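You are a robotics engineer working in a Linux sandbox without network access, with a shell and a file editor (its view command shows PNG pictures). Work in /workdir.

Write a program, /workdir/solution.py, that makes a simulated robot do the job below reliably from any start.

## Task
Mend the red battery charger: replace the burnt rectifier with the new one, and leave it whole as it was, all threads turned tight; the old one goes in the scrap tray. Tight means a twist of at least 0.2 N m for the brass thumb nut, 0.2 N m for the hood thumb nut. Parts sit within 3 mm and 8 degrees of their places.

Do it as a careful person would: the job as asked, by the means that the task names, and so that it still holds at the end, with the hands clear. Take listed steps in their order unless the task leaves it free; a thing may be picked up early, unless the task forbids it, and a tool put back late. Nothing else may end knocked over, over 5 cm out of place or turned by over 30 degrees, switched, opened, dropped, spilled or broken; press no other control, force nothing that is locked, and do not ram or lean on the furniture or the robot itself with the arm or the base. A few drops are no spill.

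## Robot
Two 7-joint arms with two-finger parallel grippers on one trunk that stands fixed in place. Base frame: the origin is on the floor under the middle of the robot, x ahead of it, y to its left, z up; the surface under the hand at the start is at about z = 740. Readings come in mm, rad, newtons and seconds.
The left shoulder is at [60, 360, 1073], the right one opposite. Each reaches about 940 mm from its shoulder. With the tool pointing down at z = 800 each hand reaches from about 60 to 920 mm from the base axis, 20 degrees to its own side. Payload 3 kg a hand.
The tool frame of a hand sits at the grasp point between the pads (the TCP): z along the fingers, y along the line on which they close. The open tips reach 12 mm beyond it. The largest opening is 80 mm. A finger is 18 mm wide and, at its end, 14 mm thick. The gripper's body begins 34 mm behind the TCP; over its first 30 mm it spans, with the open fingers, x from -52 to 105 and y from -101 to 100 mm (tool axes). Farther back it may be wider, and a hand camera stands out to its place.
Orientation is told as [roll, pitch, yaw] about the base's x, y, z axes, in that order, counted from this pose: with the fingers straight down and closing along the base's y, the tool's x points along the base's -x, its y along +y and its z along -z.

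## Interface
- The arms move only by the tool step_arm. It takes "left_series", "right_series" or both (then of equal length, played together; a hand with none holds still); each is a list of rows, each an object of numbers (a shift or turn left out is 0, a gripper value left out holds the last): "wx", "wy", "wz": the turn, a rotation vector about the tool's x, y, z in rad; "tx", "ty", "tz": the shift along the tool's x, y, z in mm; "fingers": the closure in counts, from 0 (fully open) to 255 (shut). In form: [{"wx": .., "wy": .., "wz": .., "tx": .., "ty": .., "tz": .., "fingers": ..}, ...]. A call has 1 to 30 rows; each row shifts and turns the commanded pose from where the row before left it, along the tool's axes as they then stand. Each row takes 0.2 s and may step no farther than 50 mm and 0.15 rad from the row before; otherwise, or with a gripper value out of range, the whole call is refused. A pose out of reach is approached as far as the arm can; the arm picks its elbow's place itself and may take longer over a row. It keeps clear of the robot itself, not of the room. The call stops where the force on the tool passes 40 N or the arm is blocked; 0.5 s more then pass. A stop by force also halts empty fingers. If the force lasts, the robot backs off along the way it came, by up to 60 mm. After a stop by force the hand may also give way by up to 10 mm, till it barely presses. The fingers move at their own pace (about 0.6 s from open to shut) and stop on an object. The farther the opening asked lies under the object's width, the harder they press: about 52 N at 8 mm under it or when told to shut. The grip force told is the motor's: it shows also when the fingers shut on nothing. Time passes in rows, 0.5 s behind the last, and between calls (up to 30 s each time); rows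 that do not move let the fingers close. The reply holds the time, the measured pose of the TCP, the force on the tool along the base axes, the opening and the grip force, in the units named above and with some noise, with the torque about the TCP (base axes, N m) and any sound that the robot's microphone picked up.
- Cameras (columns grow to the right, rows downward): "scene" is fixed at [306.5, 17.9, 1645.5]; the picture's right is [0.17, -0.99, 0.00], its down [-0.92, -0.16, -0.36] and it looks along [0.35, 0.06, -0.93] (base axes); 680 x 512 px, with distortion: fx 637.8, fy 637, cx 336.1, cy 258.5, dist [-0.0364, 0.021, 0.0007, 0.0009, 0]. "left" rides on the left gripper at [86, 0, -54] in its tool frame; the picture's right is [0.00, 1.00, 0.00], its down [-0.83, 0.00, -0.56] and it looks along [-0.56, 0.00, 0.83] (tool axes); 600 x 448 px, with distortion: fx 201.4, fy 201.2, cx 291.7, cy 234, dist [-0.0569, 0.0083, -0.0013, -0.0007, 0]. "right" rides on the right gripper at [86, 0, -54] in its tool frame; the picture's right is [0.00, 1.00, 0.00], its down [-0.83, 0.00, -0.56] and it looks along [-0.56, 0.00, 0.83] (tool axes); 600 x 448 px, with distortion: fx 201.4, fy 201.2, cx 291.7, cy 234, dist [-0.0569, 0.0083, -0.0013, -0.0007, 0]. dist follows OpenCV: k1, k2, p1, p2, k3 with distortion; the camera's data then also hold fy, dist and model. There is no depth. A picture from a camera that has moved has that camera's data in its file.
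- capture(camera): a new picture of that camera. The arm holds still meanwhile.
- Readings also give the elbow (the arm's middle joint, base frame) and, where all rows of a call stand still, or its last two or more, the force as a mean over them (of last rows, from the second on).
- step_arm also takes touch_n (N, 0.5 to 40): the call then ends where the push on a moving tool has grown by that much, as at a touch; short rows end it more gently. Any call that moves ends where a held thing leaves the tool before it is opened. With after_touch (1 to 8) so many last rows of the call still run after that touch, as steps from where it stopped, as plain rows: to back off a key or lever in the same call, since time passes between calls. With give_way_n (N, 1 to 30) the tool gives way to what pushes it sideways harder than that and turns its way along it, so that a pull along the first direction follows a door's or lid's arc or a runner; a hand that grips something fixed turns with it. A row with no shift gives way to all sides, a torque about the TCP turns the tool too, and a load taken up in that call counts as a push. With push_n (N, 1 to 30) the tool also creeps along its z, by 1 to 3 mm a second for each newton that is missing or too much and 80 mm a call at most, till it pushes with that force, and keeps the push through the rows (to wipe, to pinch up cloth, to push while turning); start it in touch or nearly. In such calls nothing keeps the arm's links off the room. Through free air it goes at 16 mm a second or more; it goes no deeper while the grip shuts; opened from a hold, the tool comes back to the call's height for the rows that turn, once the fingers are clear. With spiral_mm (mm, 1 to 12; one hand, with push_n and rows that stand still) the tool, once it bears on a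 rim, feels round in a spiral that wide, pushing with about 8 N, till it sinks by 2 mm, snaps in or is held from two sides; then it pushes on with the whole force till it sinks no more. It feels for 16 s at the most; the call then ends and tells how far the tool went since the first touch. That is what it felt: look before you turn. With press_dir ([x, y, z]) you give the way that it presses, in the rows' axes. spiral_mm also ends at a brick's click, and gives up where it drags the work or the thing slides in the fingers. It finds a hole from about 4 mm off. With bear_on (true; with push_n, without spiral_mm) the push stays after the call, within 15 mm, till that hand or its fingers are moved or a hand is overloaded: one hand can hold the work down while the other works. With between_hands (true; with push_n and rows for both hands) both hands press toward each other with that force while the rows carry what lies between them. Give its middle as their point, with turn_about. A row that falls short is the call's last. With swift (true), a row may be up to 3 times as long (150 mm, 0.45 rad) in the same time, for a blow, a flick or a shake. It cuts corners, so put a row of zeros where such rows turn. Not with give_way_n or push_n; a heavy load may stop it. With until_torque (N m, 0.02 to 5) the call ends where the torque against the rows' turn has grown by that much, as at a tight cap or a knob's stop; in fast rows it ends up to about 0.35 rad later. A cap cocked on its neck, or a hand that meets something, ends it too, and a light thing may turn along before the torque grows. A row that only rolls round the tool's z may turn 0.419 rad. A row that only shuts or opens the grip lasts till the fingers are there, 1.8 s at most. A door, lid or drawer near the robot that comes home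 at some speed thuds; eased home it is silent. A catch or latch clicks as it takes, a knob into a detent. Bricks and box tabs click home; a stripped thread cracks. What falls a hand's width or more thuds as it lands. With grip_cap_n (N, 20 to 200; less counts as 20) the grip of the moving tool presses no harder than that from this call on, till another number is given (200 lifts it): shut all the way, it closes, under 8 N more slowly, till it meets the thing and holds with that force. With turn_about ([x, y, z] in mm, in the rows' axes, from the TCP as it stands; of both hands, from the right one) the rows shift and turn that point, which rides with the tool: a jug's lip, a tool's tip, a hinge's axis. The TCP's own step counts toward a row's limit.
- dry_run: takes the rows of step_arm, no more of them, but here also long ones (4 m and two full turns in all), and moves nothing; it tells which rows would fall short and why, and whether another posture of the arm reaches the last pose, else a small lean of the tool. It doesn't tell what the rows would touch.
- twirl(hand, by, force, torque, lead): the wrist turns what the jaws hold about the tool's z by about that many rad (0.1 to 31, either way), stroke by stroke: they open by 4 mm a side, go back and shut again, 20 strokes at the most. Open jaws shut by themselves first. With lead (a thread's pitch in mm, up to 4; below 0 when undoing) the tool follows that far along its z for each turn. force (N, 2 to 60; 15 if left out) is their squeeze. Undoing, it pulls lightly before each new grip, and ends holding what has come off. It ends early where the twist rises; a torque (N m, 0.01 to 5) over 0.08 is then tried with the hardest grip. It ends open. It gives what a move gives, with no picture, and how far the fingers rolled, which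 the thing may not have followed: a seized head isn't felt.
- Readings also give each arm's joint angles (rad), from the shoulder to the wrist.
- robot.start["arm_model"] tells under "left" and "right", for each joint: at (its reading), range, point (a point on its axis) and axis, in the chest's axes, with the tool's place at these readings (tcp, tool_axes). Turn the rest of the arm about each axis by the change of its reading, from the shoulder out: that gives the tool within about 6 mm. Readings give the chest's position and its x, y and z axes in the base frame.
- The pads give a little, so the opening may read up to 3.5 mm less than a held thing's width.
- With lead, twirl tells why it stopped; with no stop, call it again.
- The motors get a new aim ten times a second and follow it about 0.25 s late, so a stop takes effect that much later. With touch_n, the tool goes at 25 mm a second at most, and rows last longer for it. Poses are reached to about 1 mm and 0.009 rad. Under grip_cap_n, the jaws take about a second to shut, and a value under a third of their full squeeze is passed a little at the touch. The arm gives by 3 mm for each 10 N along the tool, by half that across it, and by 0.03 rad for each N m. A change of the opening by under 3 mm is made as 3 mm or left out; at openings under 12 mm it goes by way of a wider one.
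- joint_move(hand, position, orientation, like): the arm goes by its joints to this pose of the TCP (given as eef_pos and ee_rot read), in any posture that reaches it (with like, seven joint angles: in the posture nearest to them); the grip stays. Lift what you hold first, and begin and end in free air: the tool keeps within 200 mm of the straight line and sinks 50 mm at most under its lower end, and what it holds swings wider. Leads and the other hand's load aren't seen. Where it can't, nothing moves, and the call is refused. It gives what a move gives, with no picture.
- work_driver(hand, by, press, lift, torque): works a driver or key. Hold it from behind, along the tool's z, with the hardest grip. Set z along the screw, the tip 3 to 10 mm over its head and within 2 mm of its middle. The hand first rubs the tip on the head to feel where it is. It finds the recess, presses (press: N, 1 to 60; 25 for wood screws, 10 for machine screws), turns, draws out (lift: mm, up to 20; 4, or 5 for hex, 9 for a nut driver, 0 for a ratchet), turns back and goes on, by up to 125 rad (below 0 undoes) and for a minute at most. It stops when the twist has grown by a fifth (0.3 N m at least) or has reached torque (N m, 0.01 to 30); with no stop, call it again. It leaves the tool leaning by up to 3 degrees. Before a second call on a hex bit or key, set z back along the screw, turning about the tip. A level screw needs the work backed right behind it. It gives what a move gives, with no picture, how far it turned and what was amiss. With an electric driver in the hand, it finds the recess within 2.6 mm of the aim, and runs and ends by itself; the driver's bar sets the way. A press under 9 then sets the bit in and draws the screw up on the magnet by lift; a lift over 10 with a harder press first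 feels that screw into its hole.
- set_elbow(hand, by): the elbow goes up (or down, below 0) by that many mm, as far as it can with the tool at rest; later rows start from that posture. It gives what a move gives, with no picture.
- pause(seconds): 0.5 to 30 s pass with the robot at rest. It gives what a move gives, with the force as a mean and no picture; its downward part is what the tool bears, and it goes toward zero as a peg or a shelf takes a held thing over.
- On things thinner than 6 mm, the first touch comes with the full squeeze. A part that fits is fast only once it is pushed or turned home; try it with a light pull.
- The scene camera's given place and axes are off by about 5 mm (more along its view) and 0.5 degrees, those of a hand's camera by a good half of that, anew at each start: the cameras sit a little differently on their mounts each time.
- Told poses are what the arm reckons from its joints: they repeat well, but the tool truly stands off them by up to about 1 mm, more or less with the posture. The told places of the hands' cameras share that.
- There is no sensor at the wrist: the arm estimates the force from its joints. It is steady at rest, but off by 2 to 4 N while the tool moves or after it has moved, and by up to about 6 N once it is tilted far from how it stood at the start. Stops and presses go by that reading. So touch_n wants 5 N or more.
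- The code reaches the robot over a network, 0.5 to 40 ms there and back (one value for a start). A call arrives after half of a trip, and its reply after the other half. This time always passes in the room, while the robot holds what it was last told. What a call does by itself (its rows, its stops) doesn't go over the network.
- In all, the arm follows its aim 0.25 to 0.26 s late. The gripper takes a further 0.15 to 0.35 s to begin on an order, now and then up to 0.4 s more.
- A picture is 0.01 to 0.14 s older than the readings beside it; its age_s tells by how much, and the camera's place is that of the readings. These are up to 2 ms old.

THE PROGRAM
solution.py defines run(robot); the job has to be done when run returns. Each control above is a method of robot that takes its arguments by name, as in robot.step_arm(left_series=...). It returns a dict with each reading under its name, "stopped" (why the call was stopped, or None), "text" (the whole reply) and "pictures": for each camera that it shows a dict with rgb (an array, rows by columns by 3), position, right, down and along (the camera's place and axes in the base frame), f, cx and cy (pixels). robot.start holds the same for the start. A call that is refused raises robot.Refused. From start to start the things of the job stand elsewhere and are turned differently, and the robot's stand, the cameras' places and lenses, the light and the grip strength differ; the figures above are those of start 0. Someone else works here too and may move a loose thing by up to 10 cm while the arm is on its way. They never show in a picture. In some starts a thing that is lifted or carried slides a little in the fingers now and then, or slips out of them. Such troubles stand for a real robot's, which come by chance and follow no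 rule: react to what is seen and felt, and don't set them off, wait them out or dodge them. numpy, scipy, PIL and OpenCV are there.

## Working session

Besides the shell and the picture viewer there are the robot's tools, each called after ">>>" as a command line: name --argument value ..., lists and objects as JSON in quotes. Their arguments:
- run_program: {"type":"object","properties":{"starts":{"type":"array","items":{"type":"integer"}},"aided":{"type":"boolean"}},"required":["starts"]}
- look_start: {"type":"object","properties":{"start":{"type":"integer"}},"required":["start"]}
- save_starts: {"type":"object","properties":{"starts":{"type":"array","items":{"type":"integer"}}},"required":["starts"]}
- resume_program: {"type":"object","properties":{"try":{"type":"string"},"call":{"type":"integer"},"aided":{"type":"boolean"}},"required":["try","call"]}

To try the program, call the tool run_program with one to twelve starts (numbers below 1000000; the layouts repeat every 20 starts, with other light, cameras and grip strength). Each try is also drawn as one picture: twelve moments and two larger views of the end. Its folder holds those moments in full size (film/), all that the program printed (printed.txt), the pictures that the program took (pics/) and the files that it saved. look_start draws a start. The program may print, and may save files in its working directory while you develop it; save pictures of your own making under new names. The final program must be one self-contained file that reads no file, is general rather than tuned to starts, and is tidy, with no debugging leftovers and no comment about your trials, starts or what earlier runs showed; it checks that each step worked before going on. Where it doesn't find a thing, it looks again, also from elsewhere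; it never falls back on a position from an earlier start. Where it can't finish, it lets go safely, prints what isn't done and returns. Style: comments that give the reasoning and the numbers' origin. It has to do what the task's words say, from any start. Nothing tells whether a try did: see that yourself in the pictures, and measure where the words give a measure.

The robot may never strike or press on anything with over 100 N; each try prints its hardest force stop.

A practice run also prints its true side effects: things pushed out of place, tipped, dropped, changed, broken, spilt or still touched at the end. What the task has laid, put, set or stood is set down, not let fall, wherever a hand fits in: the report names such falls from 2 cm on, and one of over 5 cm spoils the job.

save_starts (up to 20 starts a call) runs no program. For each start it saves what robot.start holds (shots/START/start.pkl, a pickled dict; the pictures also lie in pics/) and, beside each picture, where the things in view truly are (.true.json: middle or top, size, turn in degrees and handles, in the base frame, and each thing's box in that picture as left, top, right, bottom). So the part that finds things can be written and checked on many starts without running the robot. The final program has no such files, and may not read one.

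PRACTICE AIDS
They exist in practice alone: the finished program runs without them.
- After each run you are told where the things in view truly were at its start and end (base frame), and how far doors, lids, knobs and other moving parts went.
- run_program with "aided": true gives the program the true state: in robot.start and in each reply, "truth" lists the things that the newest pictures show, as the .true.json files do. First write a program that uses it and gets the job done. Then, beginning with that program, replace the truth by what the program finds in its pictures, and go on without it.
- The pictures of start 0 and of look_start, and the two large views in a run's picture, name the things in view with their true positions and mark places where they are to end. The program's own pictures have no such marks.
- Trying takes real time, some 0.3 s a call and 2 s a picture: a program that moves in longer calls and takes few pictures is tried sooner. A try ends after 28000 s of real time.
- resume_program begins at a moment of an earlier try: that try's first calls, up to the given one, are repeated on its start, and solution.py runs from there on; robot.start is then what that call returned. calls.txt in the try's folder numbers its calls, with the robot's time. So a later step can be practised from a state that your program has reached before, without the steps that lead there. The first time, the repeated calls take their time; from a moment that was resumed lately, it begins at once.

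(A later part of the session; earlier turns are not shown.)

```bash
cd /workdir && sed -n 1,470p src/g_job.py
```

```text
# ---------------------------------------------------------------- the job

CARRY = 150             # TCP over the table on the way: above the handle (133) and all that is parked
TIGHT = 0.36            # N m: near twice what is asked, and under the 0.5 at which the pads slip
GENTLE, FIRM = 25, 200  # N of grip: a light part that slips out of a hard grip is shot away
SEEN = 0.28             # fits of the right thing score 0.35 to 0.8, fits to bare clutter under 0.25
PITCHES = np.radians([-28, -20, -10, 0, 15, 30, 40, 46, 52])    # beyond these the hand meets the table


class Job:
    """One arm (worker) does the work on the charger; the other helps with what that one cannot reach."""

    def __init__(self, robot):
        self.robot = robot
        self.arms = [Arm(robot, 'left'), Arm(robot, 'right')]
        self.arm = self.worker = None
        self.nuts, self.hood, self.brass, self.sink, self.old, self.new = make_parts()
        self.parts = [*self.nuts, self.hood, self.brass, self.sink, self.old, self.new]
        self.new.seated = False
        self.table = 740.0                  # as the task gives it; measured below
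        self.charger = self.board = self.tray = self.foam = self.bare = None
        self.hemmed = None                  # a fallen part for which room is being made
        self.done = 0

    def steps(self):
        steps = [('find the charger', self.survey)]
        for nut in self.nuts:
            steps += [('undo a hood nut', self.undo, nut), ('lay that nut aside', self.bring, nut, self.park)]
        steps += [('lift off the hood', self.bring, self.hood, self.park),
                  ('look inside', self.look_inside),
                  ('undo the brass nut', self.undo, self.brass),
                  ('lay the brass nut aside', self.bring, self.brass, self.park),
                  ('take off the heat sink', self.bring, self.sink, self.park),
                  ('scrap the burnt rectifier', self.bring, self.old, self.scrap),
                  ('plug in the new rectifier', self.bring, self.new, self.mount),
                  ('put back the heat sink', self.bring, self.sink, self.mount),
                  ('screw the brass nut tight', self.fasten, self.brass),
                  ('put back the hood', self.bring, self.hood, self.mount)]
        steps += [('screw a hood nut tight', self.fasten, nut) for nut in self.nuts]
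        return steps + [('see that the burnt rectifier is still in the tray', self.check_tray)]

    def mend(self):
        for name, action, *things in self.steps()[self.done:]:
            action(*things)
            self.done += 1
            print('done:', name)
        self.rest(self.arm)

    # ------------------------------------------------------------ the arms

    def rest(self, arm):
        """Out to its own side and high up, clear of the other arm and of the cameras' view."""
        place = down((arm.shoulder[0] + 360, arm.shoulder[1] + 150 * arm.sign, self.table + 340), 0)
        arm.rise(self.table + 260)
        arm.go(place, 45)

    def other(self):
        return self.arms[self.arm is self.arms[0]]

    def use(self, arm):
        """Only one arm is over the table at a time."""
        if arm is not self.arm:
            self.arm = arm
            self.rest(self.other())
            arm.rise(self.table + 260)

    def travel(self, T, opening=None):
        """Go to T over all that stands about. The hood's sides hang 80 mm down and have to clear the posts."""
        arm = self.arm
        height = self.table + (POST_TIP + 12 + arm.load.hold + 80 if arm.load is self.hood else CARRY)
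        if norm(T[:2, 3] - arm.aim[:2, 3]) < 10 and angle_between(T, arm.aim) < 0.2:
            height = arm.aim[2, 3]
        elif arm.aim[2, 3] > height + 60:
            height += 60
        arm.travel(T, height, opening)

    def view_of(self, p, height, yaw=0.0, back=0.0):
        """A picture of point p from that height over the table, as near as the arm reaches."""
        arm = self.arm
        xy = p[:2] - back * np.array([np.cos(yaw), np.sin(yaw)])
        out = xy - arm.shoulder
        xy = arm.shoulder + out * np.clip(norm(out), NEAR + 30, REACH - 20) / norm(out)
        low, high = arm.yaws(xy)
        T = down((*xy, self.table + height), yaw)
        self.travel(down(T[:3, 3], np.clip(arm.unwound(T), low, high)), None if arm.load else 80)
        return arm.look()

    def views_round(self, p, height, back=0.0):
        """Pictures of a point from four sides."""
        low, high = self.arm.yaws(p)
        yaws = np.linspace(low + 0.3, high - 0.3, 4)
        return [self.view_of(p, height, yaw, back) for yaw in (yaws if self.arm.yaw < yaws.mean() else yaws[::-1])]

    # ------------------------------------------------------------ finding the charger

    def survey(self):
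        """Look for the hood's red anywhere in reach: in the first pictures, then with the arms
        out of the scene camera's way and from two heights with the hand cameras."""
        pictures = self.robot.start['pictures']
        views = [View(pictures['scene'])] + [View(pictures[a.side], a.tool) for a in self.arms]
        for height in (0, 300, 340):
            if height:
                for arm in self.arms:
                    self.use(arm)
                    views.append(self.view_of(arm.shoulder + [440, -200 * arm.sign], height))
                self.rest(self.arm)
                views.append(View(self.robot.capture(camera='scene')['pictures']['scene']))
            for T in spots(views, 'red', self.hood.size, self.table + HOOD_TOP, 550 * X, 500, 1 + height // 150):
                if self.measure(flat((*T[:2, 3], self.table), wrap(yaw_of(T), PI))):
                    return
        raise Stuck('the charger was not found')

    def measure(self, charger):
        """Go and see whether that is the charger; if so, take stock of all that stands round it."""
        self.use(min(self.arms, key=lambda a: norm(charger[:2, 3] - a.shoulder)))
        front = self.view_of(charger[:3, 3], 270, back=190)
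        charger = self.hood_in([front], charger)
        if charger is None:
            return False
        posts = at(charger, [(*p, 0) for p in POSTS])[:, :2]
        self.worker = min(self.arms, key=lambda a: norm(posts - a.shoulder).max())
        if self.worker is not self.arm:
            self.use(self.worker)
            front = self.view_of(charger[:3, 3], 270, back=190)
        charger, views = self.calibrate(charger, 10, 0)
        if charger is None:
            return False
        self.charger = self.board = charger
        self.table = charger[2, 3]
        front.remount(self.arm.mount)
        self.note_seats()
        self.map_table([front] + views)
        if not self.find_tray(views + [front], charger[:3, 3], 350):
            self.seek_tray()
        self.new.pose = self.foam = self.find_new(views + [front])
        self.new.last = charger[:3, 3]
        self.feel_table()
        self.use(self.other())
        self.calibrate(self.charger, 0, 5)
        return True

    def hood_in(self, views, near):
        """The charger's rough pose from the red of its hood."""
        for T in spots(views, 'red', self.hood.size, self.table + HOOD_TOP, near[:3, 3], 110, 1):
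            if share(views, 'red', T, grid(np.arange(-50, 51, 20), np.arange(-75, 76, 15), (0,))) > 0.45:
                return flat((*T[:2, 3], self.table), wrap(yaw_of(T), PI))
        return None

    def calibrate(self, charger, hood_leeway, camera_leeway):
        """Look at the hood from four sides: that gives both its pose and the camera's mount. It
        cannot tell the camera's height from the hood's, so only one of the two is left free."""
        arm = self.arm
        views = self.views_round(charger[:3, 3], 200)
        guess = self.hood_in(views, charger)
        if guess is None:
            return None, views

        def place(x):
            for v in views:
                v.remount(x[6:])
            return moved(CLOSED, nudged(guess, x[:6]))

        mount = [3, 3, camera_leeway, 0.005, 0.005, 0.005]      # a hand's camera is off by 3 mm and 0.3 degrees
        x, score = solve(views, place, np.zeros(12), [10, 10, hood_leeway, 0, 0, 0.1, *mount],
                         reaches=(12, 10, 8, 6, 5, 4, 3, 2, 2, 1.5, 1.5))
        if score < 0.35:
            return None, views
        arm.mount = x[6:]
        return nudged(guess, x[:6]), views

    def note_seats(self):
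        for part in self.parts:
            if part.seated:
                part.pose = self.charger @ pose(part.seat)

    def map_table(self, views):
        """Note where the bare table top shows in any of the views, in cells of 5 mm. Its colour is taken
        from before the board; a shadow changes the light by up to 0.55 in the logarithm, but hardly the hue."""
        steps = np.arange(-450, 451, 5.0)
        P = grid(steps, steps, (0,)) + self.board[:3, 3]
        colours = [np.log(v.colour(P) + 8) for v in views]
        hues = [c - c.mean(1, keepdims=True) for c in colours]
        seen = [v.shows(P) for v in views]
        local = at(inv(self.board), P)
        near = seen[0] & (local[:, 0] < -120) & (norm(local) < 300)
        hue, light = np.median(hues[0][near], 0), np.median(colours[0][near])
        bare = np.any([s & (norm(h - hue) < 0.075) & (np.abs(c.mean(1) - light) < 0.55)
                       for s, h, c in zip(seen, hues, colours)], 0)
        self.bare = cv2.medianBlur(bare.reshape(len(steps), -1).astype(np.uint8), 3)

    def find_tray(self, views, near, radius):
        """Tells whether the scrap tray shows near that point, and notes its pose if so. The chassis
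        and the leaflets have its colour and straight edges too, but their colour goes on past its rim."""
        inside, beside = grid(np.arange(-30, 31, 10), np.arange(-40, 41, 10), (0,)), outline(52, 62)[:, :3]
        fits = [snap(views, TRAY, T, 8, np.arange(-0.15, 0.16, 0.05))
                for T in spots(views, 'silver', (80, 100), self.table + TRAY_RIM, near, radius, 3)
                if norm(T[:2, 3] - self.charger[:2, 3]) > 100]
        contrasts = [share(views, 'silver', T, inside) - 2 * share(views, 'silver', T, beside) for T, _ in fits]
        T, score = surest((T, s * ramp(c, 0, 0.6)) for (T, s), c in zip(fits, contrasts))
        if score > SEEN:
            self.tray = T
        return score > SEEN

    def seek_tray(self):
        """Look for the tray where it was, then all over the table."""
        for p in self.lookouts((self.charger if self.tray is None else self.tray)[:3, 3], 170):
            if self.find_tray([self.view_of(p, 230)], p, 200):
                return
        raise Stuck('the scrap tray was not found')

    def find_new(self, views):
        """The new rectifier on its foam, its top 33 mm over the table; if not seen, it is searched for later."""
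        fits = [self.recognise(self.new, views, T @ pose((0, 0, -6)), 6)
                for T in spots(views, 'silver', (32, 32), self.table + 33, self.charger[:3, 3], 350)]
        T, score = surest(fits)
        return T if score > 0.35 else None

    def feel_table(self):
        """Touch the table with the fingertips, 12 mm beyond the TCP; what the camera made of its
        height was off by the error of the camera's own height."""
        arm = self.arm
        spot = self.free_spot(self.nuts[0], down(UP * 7, 0))
        self.travel(lifted(spot, self.table + 12 + 25), 30)
        error = arm.lower(self.table + 12 - 25) - 25
        arm.shift(UP * 30)
        if abs(error) > 22:
            raise Stuck('the table is not where the camera shows it')
        arm.mount[2] -= error
        self.table += error
        for name in ('charger', 'board', 'tray', 'foam'):
            if getattr(self, name) is not None:
                setattr(self, name, pose(UP * error) @ getattr(self, name))
        self.new.pose = self.foam
        self.note_seats()

    def look_inside(self):
        """The hood looks the same from both ends; the transformer and the brass nut tell which is which."""
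        self.use(self.worker)
        view = self.approach(self.charger @ down(UP * 185, -self.arm.sign * PI / 2), 80)
        ends = [self.charger @ flat((0, 0, 0), yaw) for yaw in (0, PI)]
        self.charger = max(ends, key=lambda T: self.recognise(self.brass, [view], T @ pose(self.brass.seat), 4)[1])
        if self.charger is ends[1]:
            self.hood.pose = self.hood.pose @ flat((0, 0, 0), PI)
            for nut in self.nuts:
                nut.seat = nut.seat * [-1, -1, 1]
        self.note_seats()

    def find_charger(self, views, far=False):
        """Follow the charger, which stands loose: near its last place, or as far as it may have been moved."""
        model = CHASSIS if not self.hood.seated else moved(HOOD, pose(self.hood.seat))
        turns = np.arange(-0.2, 0.21, 0.025)
        for within, yaws in [(3, (-0.01, 0.01)), (25, turns)] + [(110, turns)] * far:
            T, score = snap(views, model, self.charger, within, yaws)
            if score > 0.36:
                self.charger = T
                self.note_seats()
                return True
        return False

    def refind_charger(self):
        if not self.find_charger(self.views_round(self.charger[:3, 3], 210)[::2], far=True):
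            raise Stuck('the charger is no longer where it was')

    def approach(self, T, opening=None):
        """Go to a pose over the charger and take a picture, which brings the charger's pose up to date."""
        self.travel(T, opening)
        view = self.arm.look()
        if not self.find_charger([view]):
            over = inv(self.charger) @ T
            self.refind_charger()
            self.travel(self.charger @ over, opening)
            view = self.arm.look()
        return view

    # ------------------------------------------------------------ what is in the way

    def blocks(self, but=None):
        """All known things as boxes: a frame, the corners in it, and the top's height."""
        t, c = self.table, self.charger
        boxes = [(self.board, (-105, -250), (105, 210), t + BOARD_TOP),
                 (c, (-74, -60), (-60, 0), t + 50),                         # the terminals on the front
                 (c, (-60, -84), (60, 84), t + 15),                         # the floor
                 (c, (-14, -4), (14, 63), t + 72),                          # the transformer's core
                 (c, (-27, 8), (27, 52), t + 58),                           # and its coil
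                 (c @ pose((*STUD, 0)), (-17, -17), (17, 17), t + 49),      # the rectifier's socket
                 (c @ pose((*STUD, 0)), (-2, -2), (2, 2), t + STUD_TIP)]
        boxes += [(c, (x - 1.5, -84), (x + 1.5, 84), t + WALL_TOP) for x in (-59, 59)]
        boxes += [(c @ pose((*p, 0)), (-4, -4), (4, 4), t + POST_TIP) for p in POSTS]
        if self.foam is not None:
            boxes.append((self.foam, (-22, -22), (22, 22), t + 21))
        if self.tray is not None:
            boxes.append((self.tray, (-40, -50), (40, 50), t + TRAY_FLOOR))
            boxes += [(self.tray, (x - 2, -50), (x + 2, 50), t + TRAY_RIM) for x in (-38, 38)]
            boxes += [(self.tray, (-40, y - 2), (40, y + 2), t + TRAY_RIM) for y in (-48, 48)]
        for part in self.parts:
            if part is not but and part.pose is not None and part.grip is None:
                half = np.array(part.size) / 2 + (part is not self.hood)
                boxes.append((flat(part.pose[:3, 3], yaw_of(part.pose)), -half, half, part.pose[2, 3] + part.top))
                if part is self.hood:                                       # its handle
                    boxes.append((part.pose, (-7, -46), (7, 46), part.pose[2, 3] + 34))
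        return boxes

    def ground(self, but=None, margin=0.0):
        return Ground(self.board[:3, 3], self.bare, self.blocks(but), margin)

    def free_spots(self, part, grip, start, arms, pitch=0.0, room=0):
        """Tool poses of the first of these arms that put the part on bare table, within reach of them all,
        and leave the hand free to open. Those nearest to start come first, unless they have less than
        the wanted room round them or cramp the arm."""
        ground, tool = self.ground(part, 10), down((0, 0, 0), 0, pitch)
        height = -min(at(tool @ grip, part.hull)[:, 2].min(), at(tool, FINGER)[:, 2].min())
        steps = np.arange(-440, 441, 10.0)
        P = grid(steps, steps, (height,)) + self.board[:3, 3]
        P = P[(ground.room(P) > min(part.size) / 2 + 22) & (P[:, 0] < self.charger[0, 3])]
        for arm in arms:
            P = P[norm(P[:, :2] - arm.shoulder) < REACH - 50]
        if part is self.hood:               # the tray and the new rectifier have to stay within reach of the fingers
            for T in (self.tray, self.new.pose):
                P = P if T is None else P[norm(P[:, :2] - T[:2, 3]) > 205]
        if self.hemmed:
            P = P[norm(P[:, :2] - self.hemmed.pose[:2, 3]) > part.berth + 20]
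        rim = grid(*[np.linspace(-s / 2 - 15, s / 2 + 15, s // 10 + 5) for s in part.size], (0,))
        cramped = np.maximum(NEAR + 2 * room - norm(P[:, :2] - arms[0].shoulder), 0)
        cramped += np.maximum(room - ground.room(P), 0)
        for p in P[np.argsort(norm(P[:, :2] - start[:2, 3]) + 4 * cramped)]:
            for quarters in (0,) if part is self.hood else (0, 1, -1, 2):
                tool = down(p, yaw_of(start) + quarters * PI / 2, pitch)
                if arms[0].reaches(tool) and ground.room(at(tool @ grip, rim)).min() > 0:
                    gap, unknown = ground.clearance(tool, part.span + 20)
                    if gap > -1 and unknown < 0.02:
                        yield tool

    def free_spot(self, part, grip):
        for tool in self.free_spots(part, grip, self.arm.aim, [self.arm]):
            return tool
        raise Stuck(f'there is no room on the table for the {part.name}')

    def lookouts(self, near, apart):
        """That point, and then others all over the table, the nearest first, that lie off unknown things."""
        ground, steps = self.ground(), np.arange(-440, 441, 20.0)
        P = grid(steps, steps, (0,)) + self.board[:3, 3]
        P = P[~ground.unknown[ground.cells(P[:, None] + ring(70, 0)[:, :3])].any(1)]
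        P = P[np.min([norm(P[:, :2] - arm.shoulder) for arm in self.arms], 0) < REACH]
        P = np.vstack([near, P[np.argsort(norm(P[:, :2] - near[:2]))]])
        while len(P):
            yield P[0]
            P = P[norm(P[:, :2] - P[0, :2]) > apart]

    # ------------------------------------------------------------ seeing a part

    def recognise(self, part, views, T, within):
        """The part's pose near T if it stands upright there, and how sure that is."""
        T = flat(T[:3, 3], yaw_of(T))
        yaws = np.arange(-0.2, 0.21, 0.1 if part.ways == 4 else 0.025) if part.ways else (0,)
        T, score = snap(views, part.model, T, within, yaws)
        if part.ways == 4:
            T = max((T @ flat((0, 0, 0), k * PI / 2) for k in range(4)),
                    key=lambda T: share(views, 'red', T, DOT + grid((-1, 1), (-1, 1), (0,))))
            T, score = fit(views, part.model, T, [2, 2, 0, 0, 0, 0.05])
        face = grid(*[np.array([-0.25, 0.25]) * s for s in part.size], (part.top,))
        return T, score * (0.6 + 0.4 * ramp(share(views, part.colour, T, face), 0.15, 0.6))

    def floors(self, part, ground, near, radius):
        """Points on which a lost part may rest: on the known things, at the foot of a step against which
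        it leans, part way down its stud, or with its pins in the foam."""
        steps = np.arange(-radius, radius + 0.1, 2.0)
        P = grid(steps, steps, (0,)) + near
        P[:, 2] = ground.height(P)
        feet = np.c_[P[:, :2], ground.height(P[:, None] + ring(0.4 * part.span, 0)[:, :3]).min(1)]
        stud = grid(part.seat[:1], part.seat[1:2], np.arange(part.seat[2] + part.foot, part.tip, 2.0))
        floors = [P, feet[np.abs(P[:, 2] - feet[:, 2] - 15) < 12], at(self.charger, stud)]
        if part.ways and self.foam is not None:
            floors.append(at(self.foam, grid((-4, -2, 0, 2, 4), (-4, -2, 0, 2, 4), (part.foot,))))
        P = np.vstack(floors)
        for twin in self.parts:             # it would be taken for the lost one
            if twin.model is part.model and twin.pose is not None:
                P = P[norm(P[:, :2] - twin.pose[:2, 3]) > 0.7 * part.span]
        return P[norm(P[:, :2] - near[:2]) <= radius]

    def search(self, part, near):
        """Find a part that has fallen or been moved, however it lies: first round the place where it was
        last known to be, then all over the table."""
        part.pose, part.last, part.seated, part.checked = None, near, False, True
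        best = None, 0.0
        enough = 0.42 if part is self.hood else SEEN        # the hood's long edges fit many things
        for p in self.lookouts(near, 200 if part is self.hood else 125):
            if self.arm.load is None:
                self.use(min(self.arms, key=lambda a: max(norm(p[:2] - a.shoulder), REACH - 90) - (a is self.arm)))
            views = self.views_round(p, 240) if part is self.hood else self.views_round(p, CARRY, 30)
            if norm(p[:2] - self.charger[:2, 3]) < 120:
                self.find_charger(views)                    # the fall may have shifted it
            if part is self.hood:
                best = surest([best, locate_hood(views, part, p, self.table, yaw_of(self.charger))])
            else:
                best = surest([best, self.pick_out(part, views, p)])
            if best[1] > enough:
                break
        if best[1] < enough - 0.05:
            raise Stuck(f'the {part.name} was not found')
        part.pose = best[0]

    def pick_out(self, part, views, p):
        """The likeliest pose of a small part in views of point p, and how sure that is. What is seen
        from afar has to hold up from close by."""
        ground, fits = self.ground(part), []
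        for radius in (20, 125, 125):
            floors = self.floors(part, ground, p, radius)
            for T, _ in fits[1:]:
                floors = floors[norm(floors - T[:3, 3]) > 25]
            T, score = locate(views, part, floors, ground)
            if score > 0.2 and norm(T[:2, 3] - p[:2]) > 45:
                close = self.views_round(T[:3, 3], CARRY, 30)
                T, score = surest([(T, 0.0), locate(close, part, self.floors(part, ground, T[:3, 3], 10), ground)])
            fits.append((T, score))
            if score > SEEN + 0.1 or T is None and radius > 20:
                break
        return surest(fits)

    def confirm(self, part):
        """See whether a part that was just let go stands where it was put; if not, find how it lies."""
        meant = part.pose
        T, score = self.recognise(part, [self.arm.look()], meant, 8)
        if score > SEEN:
            part.pose = T
        else:
            self.search(part, meant[:3, 3])
        return tilt_of(part.pose) < 0.1 and norm(part.pose[:3, 3] - meant[:3, 3]) < 4

    def check_grip(self, part, view):
        """Measure how the part sits in the fingers; it can slide along the pads and pivot between
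        them, but not shift across. Tells how far it leans."""
        hand = [view.from_tool()]
        steps = np.arange(-12, 12.1, 1.0)
        shifts = grid(steps, (0,), steps)
        spin = 0.02 * bool(part.ways)
        best = fit(hand, part.model, part.grip, [2, 0.5, 0.3 if part is not self.hood else 2, 0, 0.03, spin])
        for lean in np.arange(-0.6, 0.61, 0.15) if best[1] < 0.45 else ():
            T = nudged(part.grip, np.array([0, 0, 0, 0, lean, 0]))
            T = nudged(T, np.r_[shifts[sweep(hand, part.model, T, shifts).argmax()], 0, 0, 0])
            T, score = fit(hand, part.model, T, [2, 0.5, 2, 0, 0.1, spin])
            if score > max(best[1] * 1.25, 0.45):
                best = T, score
        if best[1] > 0.3:
            part.grip = best[0]
        return np.arccos(min(1, abs(part.grip[2, 2])))

    # ------------------------------------------------------------ taking and putting

    def bring(self, part, put):
        """Get the part to where put sets it, taking it up again wherever it falls. Each way to
        grip it gets two tries."""
        misses = mishaps = 0
        for _ in range(20):
            if mishaps > 5:                 # that is no longer chance, and more of it would do harm
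                break
            try:
                if part.grip is None:
                    if part.pose is None:
                        self.search(part, part.last)
                    if part.model is NUT and self.on_thread(part):      # a pull would lift the charger
                        if put == self.mount:
                            return
                        self.undo(part)
                        continue
                    options = self.grips(part, part.pose, put)
                    if part is self.old and self.in_tray(part) and not (options or self.odd_grips(part)):
                        return                                          # where it belongs, and no hand fits in
                    if not options or misses % 4 == 3:
```

```bash
cd /workdir && sed -n 470,920p src/g_job.py
```

```text
                    if not options or misses % 4 == 3:
                        misses += not self.rescue(part, misses)
                        continue
                    if not self.take(part, *options[misses // 2 % len(options)]):
                        misses += 1
                        continue
                if put(part):
                    return
            except Dropped:
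                print(f'the {part.name} slipped out of the fingers')
                mishaps += 1
                part.last = (self.arm.tool @ part.grip)[:3, 3]
                self.arm.load = part.grip = part.pose = None
                self.arm.run([jaws(part.span + 12)])
            except Blocked:
                mishaps, misses = mishaps + 1, misses + 1
                if not self.hood.seated and self.hood.pose is not None:     # it may have been moved
                    self.search(self.hood, self.hood.pose[:3, 3])
        raise Stuck(f'the {part.name} would not go into its place')

    def grips(self, part, lies, put, only_good=False):
        """Ways to take an upright part from above: an arm and a tool pose. The best come first: they
        reach the goal without a change of hands and with the least turn of the wrist."""
        if tilt_of(lies) > (0.7 if part is self.hood else 0.13):
            return []
        frame = lies if part is self.hood else flat(lies[:3, 3], yaw_of(lies))
        inside = part in (self.sink, self.old, self.new) and norm(at(inv(self.charger), frame[:3, 3])[:2] - STUD) < 5
        if inside or part is self.hood:     # between the walls the fingers only fit across the charger
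            yaws = np.array([-PI / 2, PI / 2]) + inside * (yaw_of(self.charger) - yaw_of(frame))
        else:
            yaws = np.arange(0, 2 * PI - 0.01, PI / 2 if part.ways else PI / 6)
        options, ground = [], self.ground(part, 8 if only_good else 3)
        for arm, yaw in product(self.arms, yaws):
            tool = frame @ down(UP * part.hold, yaw)
            gap, unknown = (0, 0) if inside else ground.clearance(tool, part.span + 12)
            if arm.reaches(tool) and gap > -1.5:
                goals = [tool]
                if put == self.mount:
                    goals = self.seatings(arm, part, inv(tool) @ frame)
                elif put == self.scrap:
                    goals = self.over_tray(arm, part)
                if only_good and (unknown or not goals):
                    continue
                swing = min([abs(arm.unwound(T) - arm.unwound(tool)) for T in goals], default=20)
                cost = swing + 20 * unknown + 4 * (arm is not self.worker)
                options.append((cost + 0.2 * abs(arm.unwound(tool) - np.mean(arm.yaws(tool[:3, 3]))), arm, tool))
        return [o[1:] for o in sorted(options, key=lambda o: o[0])]

    def hover(self, part, tool, gap):
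        """The tool raised till its fingertips are that far above the part."""
        return pose(UP * (at(part.pose, part.hull)[:, 2].max() + gap - at(tool, FINGER)[:, 2].min())) @ tool

    def take(self, part, arm, tool):
        """Look at the part from just above, as it may have been moved meanwhile, and grip it."""
        self.use(arm)
        opening = part.span + (24 if part is self.hood else 12)
        if part.seated:
            view = self.approach(self.hover(part, tool, 34), opening)
        else:
            self.travel(self.hover(part, tool, 34), opening)
            view = arm.look()
        if part is self.hood and tilt_of(part.pose) > 0.02:
            T, score = fit([view], part.model, part.pose, [2, 2, 0, 0, 0, 0.02])
            found = T @ inv(part.pose) @ tool
        else:
            T, score = self.recognise(part, [view], part.pose, 8)
            found = down(at(T, UP * part.hold), yaw_of(tool) + wrap(yaw_of(T) - yaw_of(part.pose), PI / 2))
        if score > SEEN:
            part.pose, tool = T, found
        elif not part.checked:
            self.search(part, part.pose[:3, 3])
            return False
        return self.close_on(part, tool, opening, part.span, part.span)

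    def close_on(self, part, tool, opening, least, most):
        """Go down round the part and grip it; it has to prove as wide as it should be."""
        arm = self.arm
        part.checked = False
        arm.settle(self.hover(part, tool, 4))
        if arm.lower(tool[2, 3]) < 3:
            arm.grip(least, GENTLE)         # under a cap the jaws shut slowly and do not strike
            if least - 4 < arm.width < most + 4:
                self.hold(part)
                return True
            arm.run([jaws(opening)])
        arm.shift(UP * 45, 10)
        return False

    def odd_grips(self, part, misses=0):
        """Ways to take a small part however it lies, each with the pitch at which to set it down again.
        Pitching turns the part by up to 80 degrees, from which it settles on its next face; so the
        best ways stand it up from its side, or lay it on its side from its back."""
        axes, core = part.pose[:3, :3], at(part.pose, UP * part.core)
        hull = at(part.pose, part.hull) - core
        square = min(axes.T[:2], key=lambda a: abs(a[2])) if part.ways else axes[:, 2]
        if abs(square[2]) > 0.99:           # a round part on its face: what counts is the wall beside it
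            square = self.charger[:3, 0]
        ground, options = self.ground(part, 1.5), {}
        for yaw in np.arctan2(square[1], square[0]) + np.arange(24) * PI / 12:
            across = turn(UP * yaw) @ Y
            cosines, side = np.abs(across @ axes), hull @ across
            askew = np.arccos(min(1, max(*cosines, 0 if part.ways else norm(cosines[:2]))))
            middle = core + across * (side.max() + side.min()) / 2
            for pitch, x, z, spare in product(PITCHES, (0, 3, -3, 5, -5, -6.5), (2, 6, 9, 11), (12, 7)):
                tool = down(middle, yaw, pitch) @ pose((-x, 0, -z))
                opening = np.ptp(side) + spare
                gap, unknown = ground.clearance(tool, opening)
                if gap < 0.7:
                    continue
                grip = inv(tool) @ part.pose
                # Bad is a grip by the pads' very edge, askew, pitched, or with little room; worse is
                # to lean over unknown things, and the more so once a way has failed.
                cost = 2 / min(9 - abs(x), 12 - z) + 2 * askew + 0.3 * abs(pitch) + 4 / spare + 0.4 / gap
                cost += 60 * unknown * (1 + 3 * misses)
                ends = []
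                for end in PITCHES if askew < 0.12 else [pitch]:    # an askew part turns as the fingers shut
                    T = down((0, 0, 0), 0, end)
                    fall = at(T @ grip, part.hull)[:, 2].min() - at(T, hand_points(opening))[:, 2].min()
                    face, lean = round(tilt_of(T @ grip) / (PI / 2)), abs(wrap(tilt_of(T @ grip), PI / 2))
                    # Leaning by over 0.33 rad it may topple the wrong way when it is let go.
                    ends.append((4 * face + 3 * lean + 20 * max(lean - 0.33, 0) + 0.7 * max(fall + 1, 0), end))
                options.setdefault((yaw, pitch), []).append((cost + min(ends)[0], tool, opening, min(ends)[1]))
        return [min(alike, key=lambda o: o[0]) for alike in options.values()]

    def rescue(self, part, skip):
        """Take a part that has fallen over or lies in a corner, and put it on the open table, turned as
        far toward upright as the hand can. Ways that were tried in vain are skipped."""
        ways = [(cost + 0.5 * (arm is not self.arm), arm, tool, opening, end)
                for cost, tool, opening, end in ([] if part is self.hood else self.odd_grips(part, skip))
                for arm in self.arms if arm.reaches(tool)]
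        ways.sort(key=lambda w: w[0])
        for _, arm, tool, opening, end in ways[skip:] + ways[:skip]:
            grip = inv(tool) @ part.pose
            # If this way leaves it on the same face, face it elsewhere: there may be room to lean there.
            same = tilt_of(down((0, 0, 0), 0, end) @ grip) > max(tilt_of(part.pose) - PI / 4, PI / 4)
            start = down(tool[:3, 3], yaw_of(tool) + same * PI / 2)
            spots = islice(self.free_spots(part, grip, start, [arm], end, room=100), 0, 12, 3)
            spot = next((T for T in spots if arm.could_visit([tool, T], self.table + CARRY)), None)
            if spot is None:
                continue
            self.use(arm)
            self.travel(self.hover(part, tool, 30), opening)
            T, score = fit([arm.look()], part.model, part.pose, [1.5, 1.5, 0, 0, 0, 0.03])
            if score > SEEN:
                part.pose, tool = T, T @ inv(grip)
            if not self.close_on(part, tool, opening, 10, opening - 5):
                self.search(part, part.pose[:3, 3])
                return False
            self.set_down(part, spot)
            self.search(part, part.pose[:3, 3])
            return True
        self.make_room(part)
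        return True

    def make_room(self, part):
        """Carry off a parked thing that may keep the hand from this part."""
        near = [p for p in (self.hood, self.sink, self.brass, *self.nuts) if p is not part and not p.seated
                and p.pose is not None and norm(p.pose[:2, 3] - part.pose[:2, 3]) < p.berth]
        if self.hemmed or not near:
            raise Stuck(f'the {part.name} lies where the fingers cannot get at it')
        self.hemmed = part
        try:
            self.bring(near[0], self.park)
        finally:
            self.hemmed = None

    def hold(self, part):
        part.grip = inv(self.arm.tool) @ part.pose
        part.grip[1, 3] = 0                 # the fingers centre it
        self.arm.load = part

    def lift(self, part):
        """Draw the part straight up, slowly as long as it may be on its stud. The hood, at 0.4 kg,
        gets the full grip."""
        if part.pose is not None:
            part.pose, part.seated = None, False
            self.arm.shift(UP * (min(part.free, 50) + 6), 6, grip_cap_n=FIRM if part is self.hood else GENTLE)

    def let_go(self, part):
        arm = self.arm
        part.pose, part.grip, arm.load = arm.tool @ part.grip, None, None
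        arm.run([jaws(arm.width + 12)])
        arm.shift(UP * 45, 15)

    def set_down(self, part, tool):
        """Lower the part till it stands; a slide in the fingers makes that come early."""
        self.lift(part)
        self.travel(pose(UP * 25) @ tool)
        if self.arm.lower(tool[2, 3], 6) > 20:
            raise Stuck(f'something is in the way of the {part.name}')
        z = (tool @ part.grip)[2, 3]
        self.let_go(part)
        part.pose = flat((*part.pose[:2, 3], z), yaw_of(part.pose))

    def park(self, part):
        self.set_down(part, self.free_spot(part, level(part.grip)))
        self.confirm(part)
        return True

    def pass_on(self, part, put):
        """Stand the part where one of the arms can take it anew, in a grip that reaches its goal."""
        grip = level(part.grip)
        for tool in islice(self.free_spots(part, grip, self.arm.aim, self.arms), 0, None, 5):
            if self.grips(part, tool @ grip, put, only_good=True):
                self.set_down(part, tool)
                self.confirm(part)
                break
        else:
            self.park(part)
        return False

    def over_tray(self, arm, part):
        """The tool poses that stand the part in the middle of the tray, the best first."""
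        p = self.tray[:3, 3] + UP * (TRAY_FLOOR - TRAY_RIM - part.foot + part.hold)
        ground, options = self.ground(part, 1), []
        for T in (down(p, yaw) for yaw in arm.yaw + np.arange(0, 2 * PI, PI / 12)):
            gap, unknown = ground.clearance(T, part.span + 12)
            if arm.reaches(T) and gap > 0:
                options.append((abs(arm.unwound(T) - arm.yaw) + 20 * unknown, T))
        return [T for _, T in sorted(options, key=lambda o: o[0])]

    def scrap(self, part):
        """Stand the part in the tray, which is loose and so is looked at once more from above."""
        self.lift(part)
        for _ in range(4):
            tools = self.over_tray(self.arm, part)
            if not tools:
                return self.pass_on(part, self.scrap)
            p = tools[0][:3, 3]
            self.travel(pose(UP * 75) @ tools[0])
            if not self.find_tray([self.arm.look()], p, 110):
                self.seek_tray()
            if norm(self.tray[:2, 3] - p[:2]) < 4:
                self.set_down(part, tools[0])
                self.confirm(part)
                return self.in_tray(part)
        return False

    def in_tray(self, part):
        """Its middle lies between the tray's sides, and low enough not to be on the rim."""
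        return np.all(np.abs(at(inv(self.tray), part.pose[:3, 3]) + 8 * UP) < (34, 44, 14))

    def check_tray(self):
        """Someone may have moved the tray or the burnt rectifier since."""
        self.seek_tray()
        self.travel(self.hover(self.old, down(self.old.pose[:3, 3], self.arm.yaw), 110))
        self.confirm(self.old)
        if not self.in_tray(self.old):
            self.bring(self.old, self.scrap)

    def stroke(self, arm, nut):
        """The lower of the two yaws, half a turn apart, between which a nut is worked. Beside the
        handle the fingers have to open along its end, 0.62 rad off the charger's axes."""
        low, high = arm.yaws(at(self.charger, nut.seat))
        start = (low + high - PI) / 2
        if nut in self.nuts:
            start += wrap(yaw_of(self.charger) - 0.62 - start, PI)
        return float(np.clip(start, low + 0.02, high - PI - 0.02))

    def seatings(self, arm, part, grip):
        """The tool poses from which this arm can put the part, held so, on its seat."""
        seat = self.charger @ pose(part.seat)
        if part.ways:
            tools = [seat @ inv(grip)]
        else:
            first = yaw_of(seat) - PI / 2 if part is self.sink else self.stroke(arm, part)
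            tools = [down((0, 0, 0), yaw) for yaw in (first, first + PI)]
            tools = [pose(seat[:3, 3] - at(T, grip[:3, 3])) @ T for T in tools]
        if part is self.new:                # between the walls the fingers only fit across the charger
            tools = [T for T in tools if abs(np.sin(yaw_of(T) - yaw_of(seat))) > 0.9]
        tools = [T for T in tools if arm.reaches(T)]
        return sorted(tools, key=lambda T: abs(arm.unwound(T) - arm.yaw))

    def mount(self, part):
        """Put a part on its stud or studs, and feel and see that it has gone all the way down."""
        arm = self.arm
        if not self.seatings(arm, part, level(part.grip)):
            return self.pass_on(part, self.mount)
        rest = part.seat[2] + THREAD * (part.model is NUT)  # a nut stays on the start of its thread
        self.lift(part)
        tool = self.seatings(arm, part, level(part.grip))[0]
        if part is self.hood:                               # it hides the chassis
            self.travel(pose(UP * (part.free + 12)) @ tool)
            view = arm.look()
        else:
            view = self.approach(pose(UP * (part.free + 22)) @ tool)
        leans = self.check_grip(part, view) > 0.09          # it would jam on the stud
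        tools = self.seatings(arm, part, level(part.grip) if part is not self.hood else part.grip)
        if leans or not tools:
            return self.pass_on(part, self.mount)
        z = tools[0][2, 3] + rest - part.seat[2]
        arm.settle(pose(UP * (part.free + 4)) @ tools[0])
        for _ in range(3):
            left = arm.lower(z, 6)
            if left < 4.5:                                  # on a stud's tip, 10 mm or more would be left
                break
            arm.run([{}] * 3, push_n=8, spiral_mm=4)
        if not -4 < left < 4.5:
            arm.rise(tools[0][2, 3] + part.free + 12, 8)
            self.park(part)
            part.jams += 1
            if part.jams > 3:                               # more of this would only drag the charger about
                raise Stuck(f'the {part.name} does not go down on its seat')
            self.refind_charger()
            return False
        self.let_go(part)
        seat = self.charger @ pose((*part.seat[:2], rest))
        part.pose = flat(seat[:3, 3], yaw_of(part.pose))
        part.seated = self.confirm(part) and (not part.ways or angle_between(part.pose, seat) < 0.14)
        return part.seated

    # ------------------------------------------------------------ threads

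    def on_thread(self, nut):
        off = at(inv(self.charger), nut.pose[:3, 3]) - nut.seat
        return tilt_of(nut.pose) < 0.13 and norm(off[:2]) < 2.5 and -3 < off[2] < THREAD + 2

    def centre_on(self, nut, yaw, raised):
        """Bring the open fingers round a nut that sits so far above its seat, and shut them. Gives the
        tool's pose for a nut that is home, or None if the nut isn't there."""
        arm = self.arm
        for _ in range(3):
            view = self.approach(down(at(self.charger, nut.seat + UP * (raised + nut.hold + 42)), yaw), nut.span + 11)
            T = self.charger @ pose(nut.seat + UP * raised)
            seen, score = self.recognise(nut, [view], T, 5)
            tool = down(at(seen if score > SEEN else T, UP * (nut.hold - raised)), yaw)
            arm.settle(pose(UP * (raised + 15)) @ tool)
            if arm.lower(tool[2, 3] + raised) < 2.5:
                arm.grip(nut.span, FIRM)
                if abs(arm.width - nut.span) < 4:
                    return tool
                arm.run([jaws(nut.span + 11)])
            arm.shift(UP * 20, 10)
        return None

    def new_grip(self, nut, tool, yaw):
        """Open, turn back to that yaw and grip again at the tool's place. The fingers' backs clear
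        the handle only if the hand goes up by 12 mm for the way back."""
        arm = self.arm
        up = arm.path(down(tool[:3, 3] + 12 * UP, arm.yaw), 40)
        arm.run([jaws(nut.span + 11)] + up + rolls(yaw - arm.yaw) + [{'tz': 6.0}] * 2 + [jaws(arm.empty)])

    def comes_along(self):
        """Pull by 2 mm: a free nut follows, one on its thread holds the hand back."""
        arm = self.arm
        z = arm.tool[2, 3]
        arm.run([{'tz': -2.0}, {}])
        return arm.tool[2, 3] - z > 1.1

    def undo(self, nut):
        """Turn a nut back by half turns, rising with its thread, till it comes along with the fingers."""
        self.use(self.worker)
        arm = self.arm
        low = self.stroke(arm, nut)
        raised = np.clip(nut.pose[2, 3] - self.table - nut.seat[2], 0, THREAD)
        home = self.centre_on(nut, low, raised)
        for _ in range(30):
            if home is None or abs(arm.width - nut.span) > 4:
                raise Stuck(f'the {nut.name} is not between the fingers')
            raised = min(raised + PITCH / 2, THREAD)
            arm.run(rolls(PI))
            if raised > THREAD / 2 and self.comes_along():
                nut.pose = flat(arm.tool[:3, 3] - UP * nut.hold, yaw_of(arm.tool))
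                self.hold(nut)
                return
            self.new_grip(nut, pose(UP * raised) @ home, low)
        raise Stuck(f'the {nut.name} does not come off')

    def fasten(self, nut):
        """Put a nut on its stud and screw it tight, on its seat and not somewhere above."""
        for _ in range(3):
            self.bring(nut, self.mount)
            raised = self.tighten(nut)
            if raised is None:
                self.search(nut, at(self.charger, nut.seat))
            elif raised < THREAD / 2:
                nut.pose, nut.seated = self.charger @ pose(nut.seat), True
                return
            else:                           # tight too soon: it has jammed
                nut.pose = self.charger @ pose(nut.seat + UP * raised)
                self.undo(nut)
        raise Stuck(f'the {nut.name} does not get tight on its seat')

    def tighten(self, nut):
        """Screw a nut down till it is tight. Gives how much of the thread was left by the count of
        turns, or None if it did not get tight."""
        self.use(self.worker)
        arm = self.arm
        low = self.stroke(arm, nut)
        home = self.centre_on(nut, low + PI, THREAD)
        if home is None:
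            return None
        raised, idle, twists = THREAD, [0.1], [0, 0]
        for _ in range(36):
            caught = raised < THREAD
            if not caught:
                arm.run([{'tz': 1.5}])      # about 5 N, for the thread to catch
            far = raised > 2 * PITCH        # the last two turns go slowly, since a stop comes late
            stopped = arm.run(rolls(-PI, 0.41 if far else 0.2), until_torque=0.32 if far else 0.24)
            if stopped or arm.twist - np.median(idle) > 0.25:
                twists.append(self.snug(np.median(idle), low))
                if twists[-1] > TIGHT or sorted(twists)[-2] > 0.75 * TIGHT:
                    break
            else:
                idle.append(arm.twist)
            if not caught:
                arm.run([{'tz': -1.5}])
                caught = not self.comes_along()
                if not caught:
                    arm.run([{'tz': 2.0}])
            raised = max(raised - caught * (low + PI - arm.yaw) * PITCH / (2 * PI), 0)
            self.new_grip(nut, pose(UP * raised) @ home, low + PI)
        else:
            raised = None
        arm.run([jaws(nut.span + 11)])
        arm.shift(UP * 45, 15)
        print(f'{nut.name}: turned with up to {max(twists):.2f} N m')
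        return raised

    def snug(self, idle, low):
        """Turn on in small steps and give the highest twist, as a mean of four readings; single
        ones scatter by 0.07 N m. Pads that slip over a corner of the nut bite again within 0.8 rad."""
        arm, readings, best = self.arm, [], 0.0
        while arm.yaw > low - 0.2 and len(readings) < 24 and best < TIGHT:
            arm.run(rolls(-0.04) + [{}])
            readings.append(arm.twist - idle)
            if len(readings) >= 4:
                best = max(best, np.mean(readings[-4:]))
                if best < 0.15:
                    break
        return best

    def give_up(self, why):
        """Set down what is in the hand, let go and get clear."""
        print(f'stopped: {why}')
        print('not done:', '; '.join(step[0] for step in self.steps()[self.done:]))
        arm = self.arm
        if arm is None:
            return
        troubles = (Stuck, Dropped, self.robot.Refused)
        with suppress(*troubles):
            if arm.load:
                self.set_down(arm.load, self.free_spot(arm.load, level(arm.load.grip)))
        with suppress(*troubles):
            if arm.load:                    # no way to a free spot: down on whatever is below
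                arm.lower(self.table + 12)
        arm.load = None
        with suppress(*troubles):
            arm.run([jaws(arm.width + 11)])
            self.rest(arm)
```

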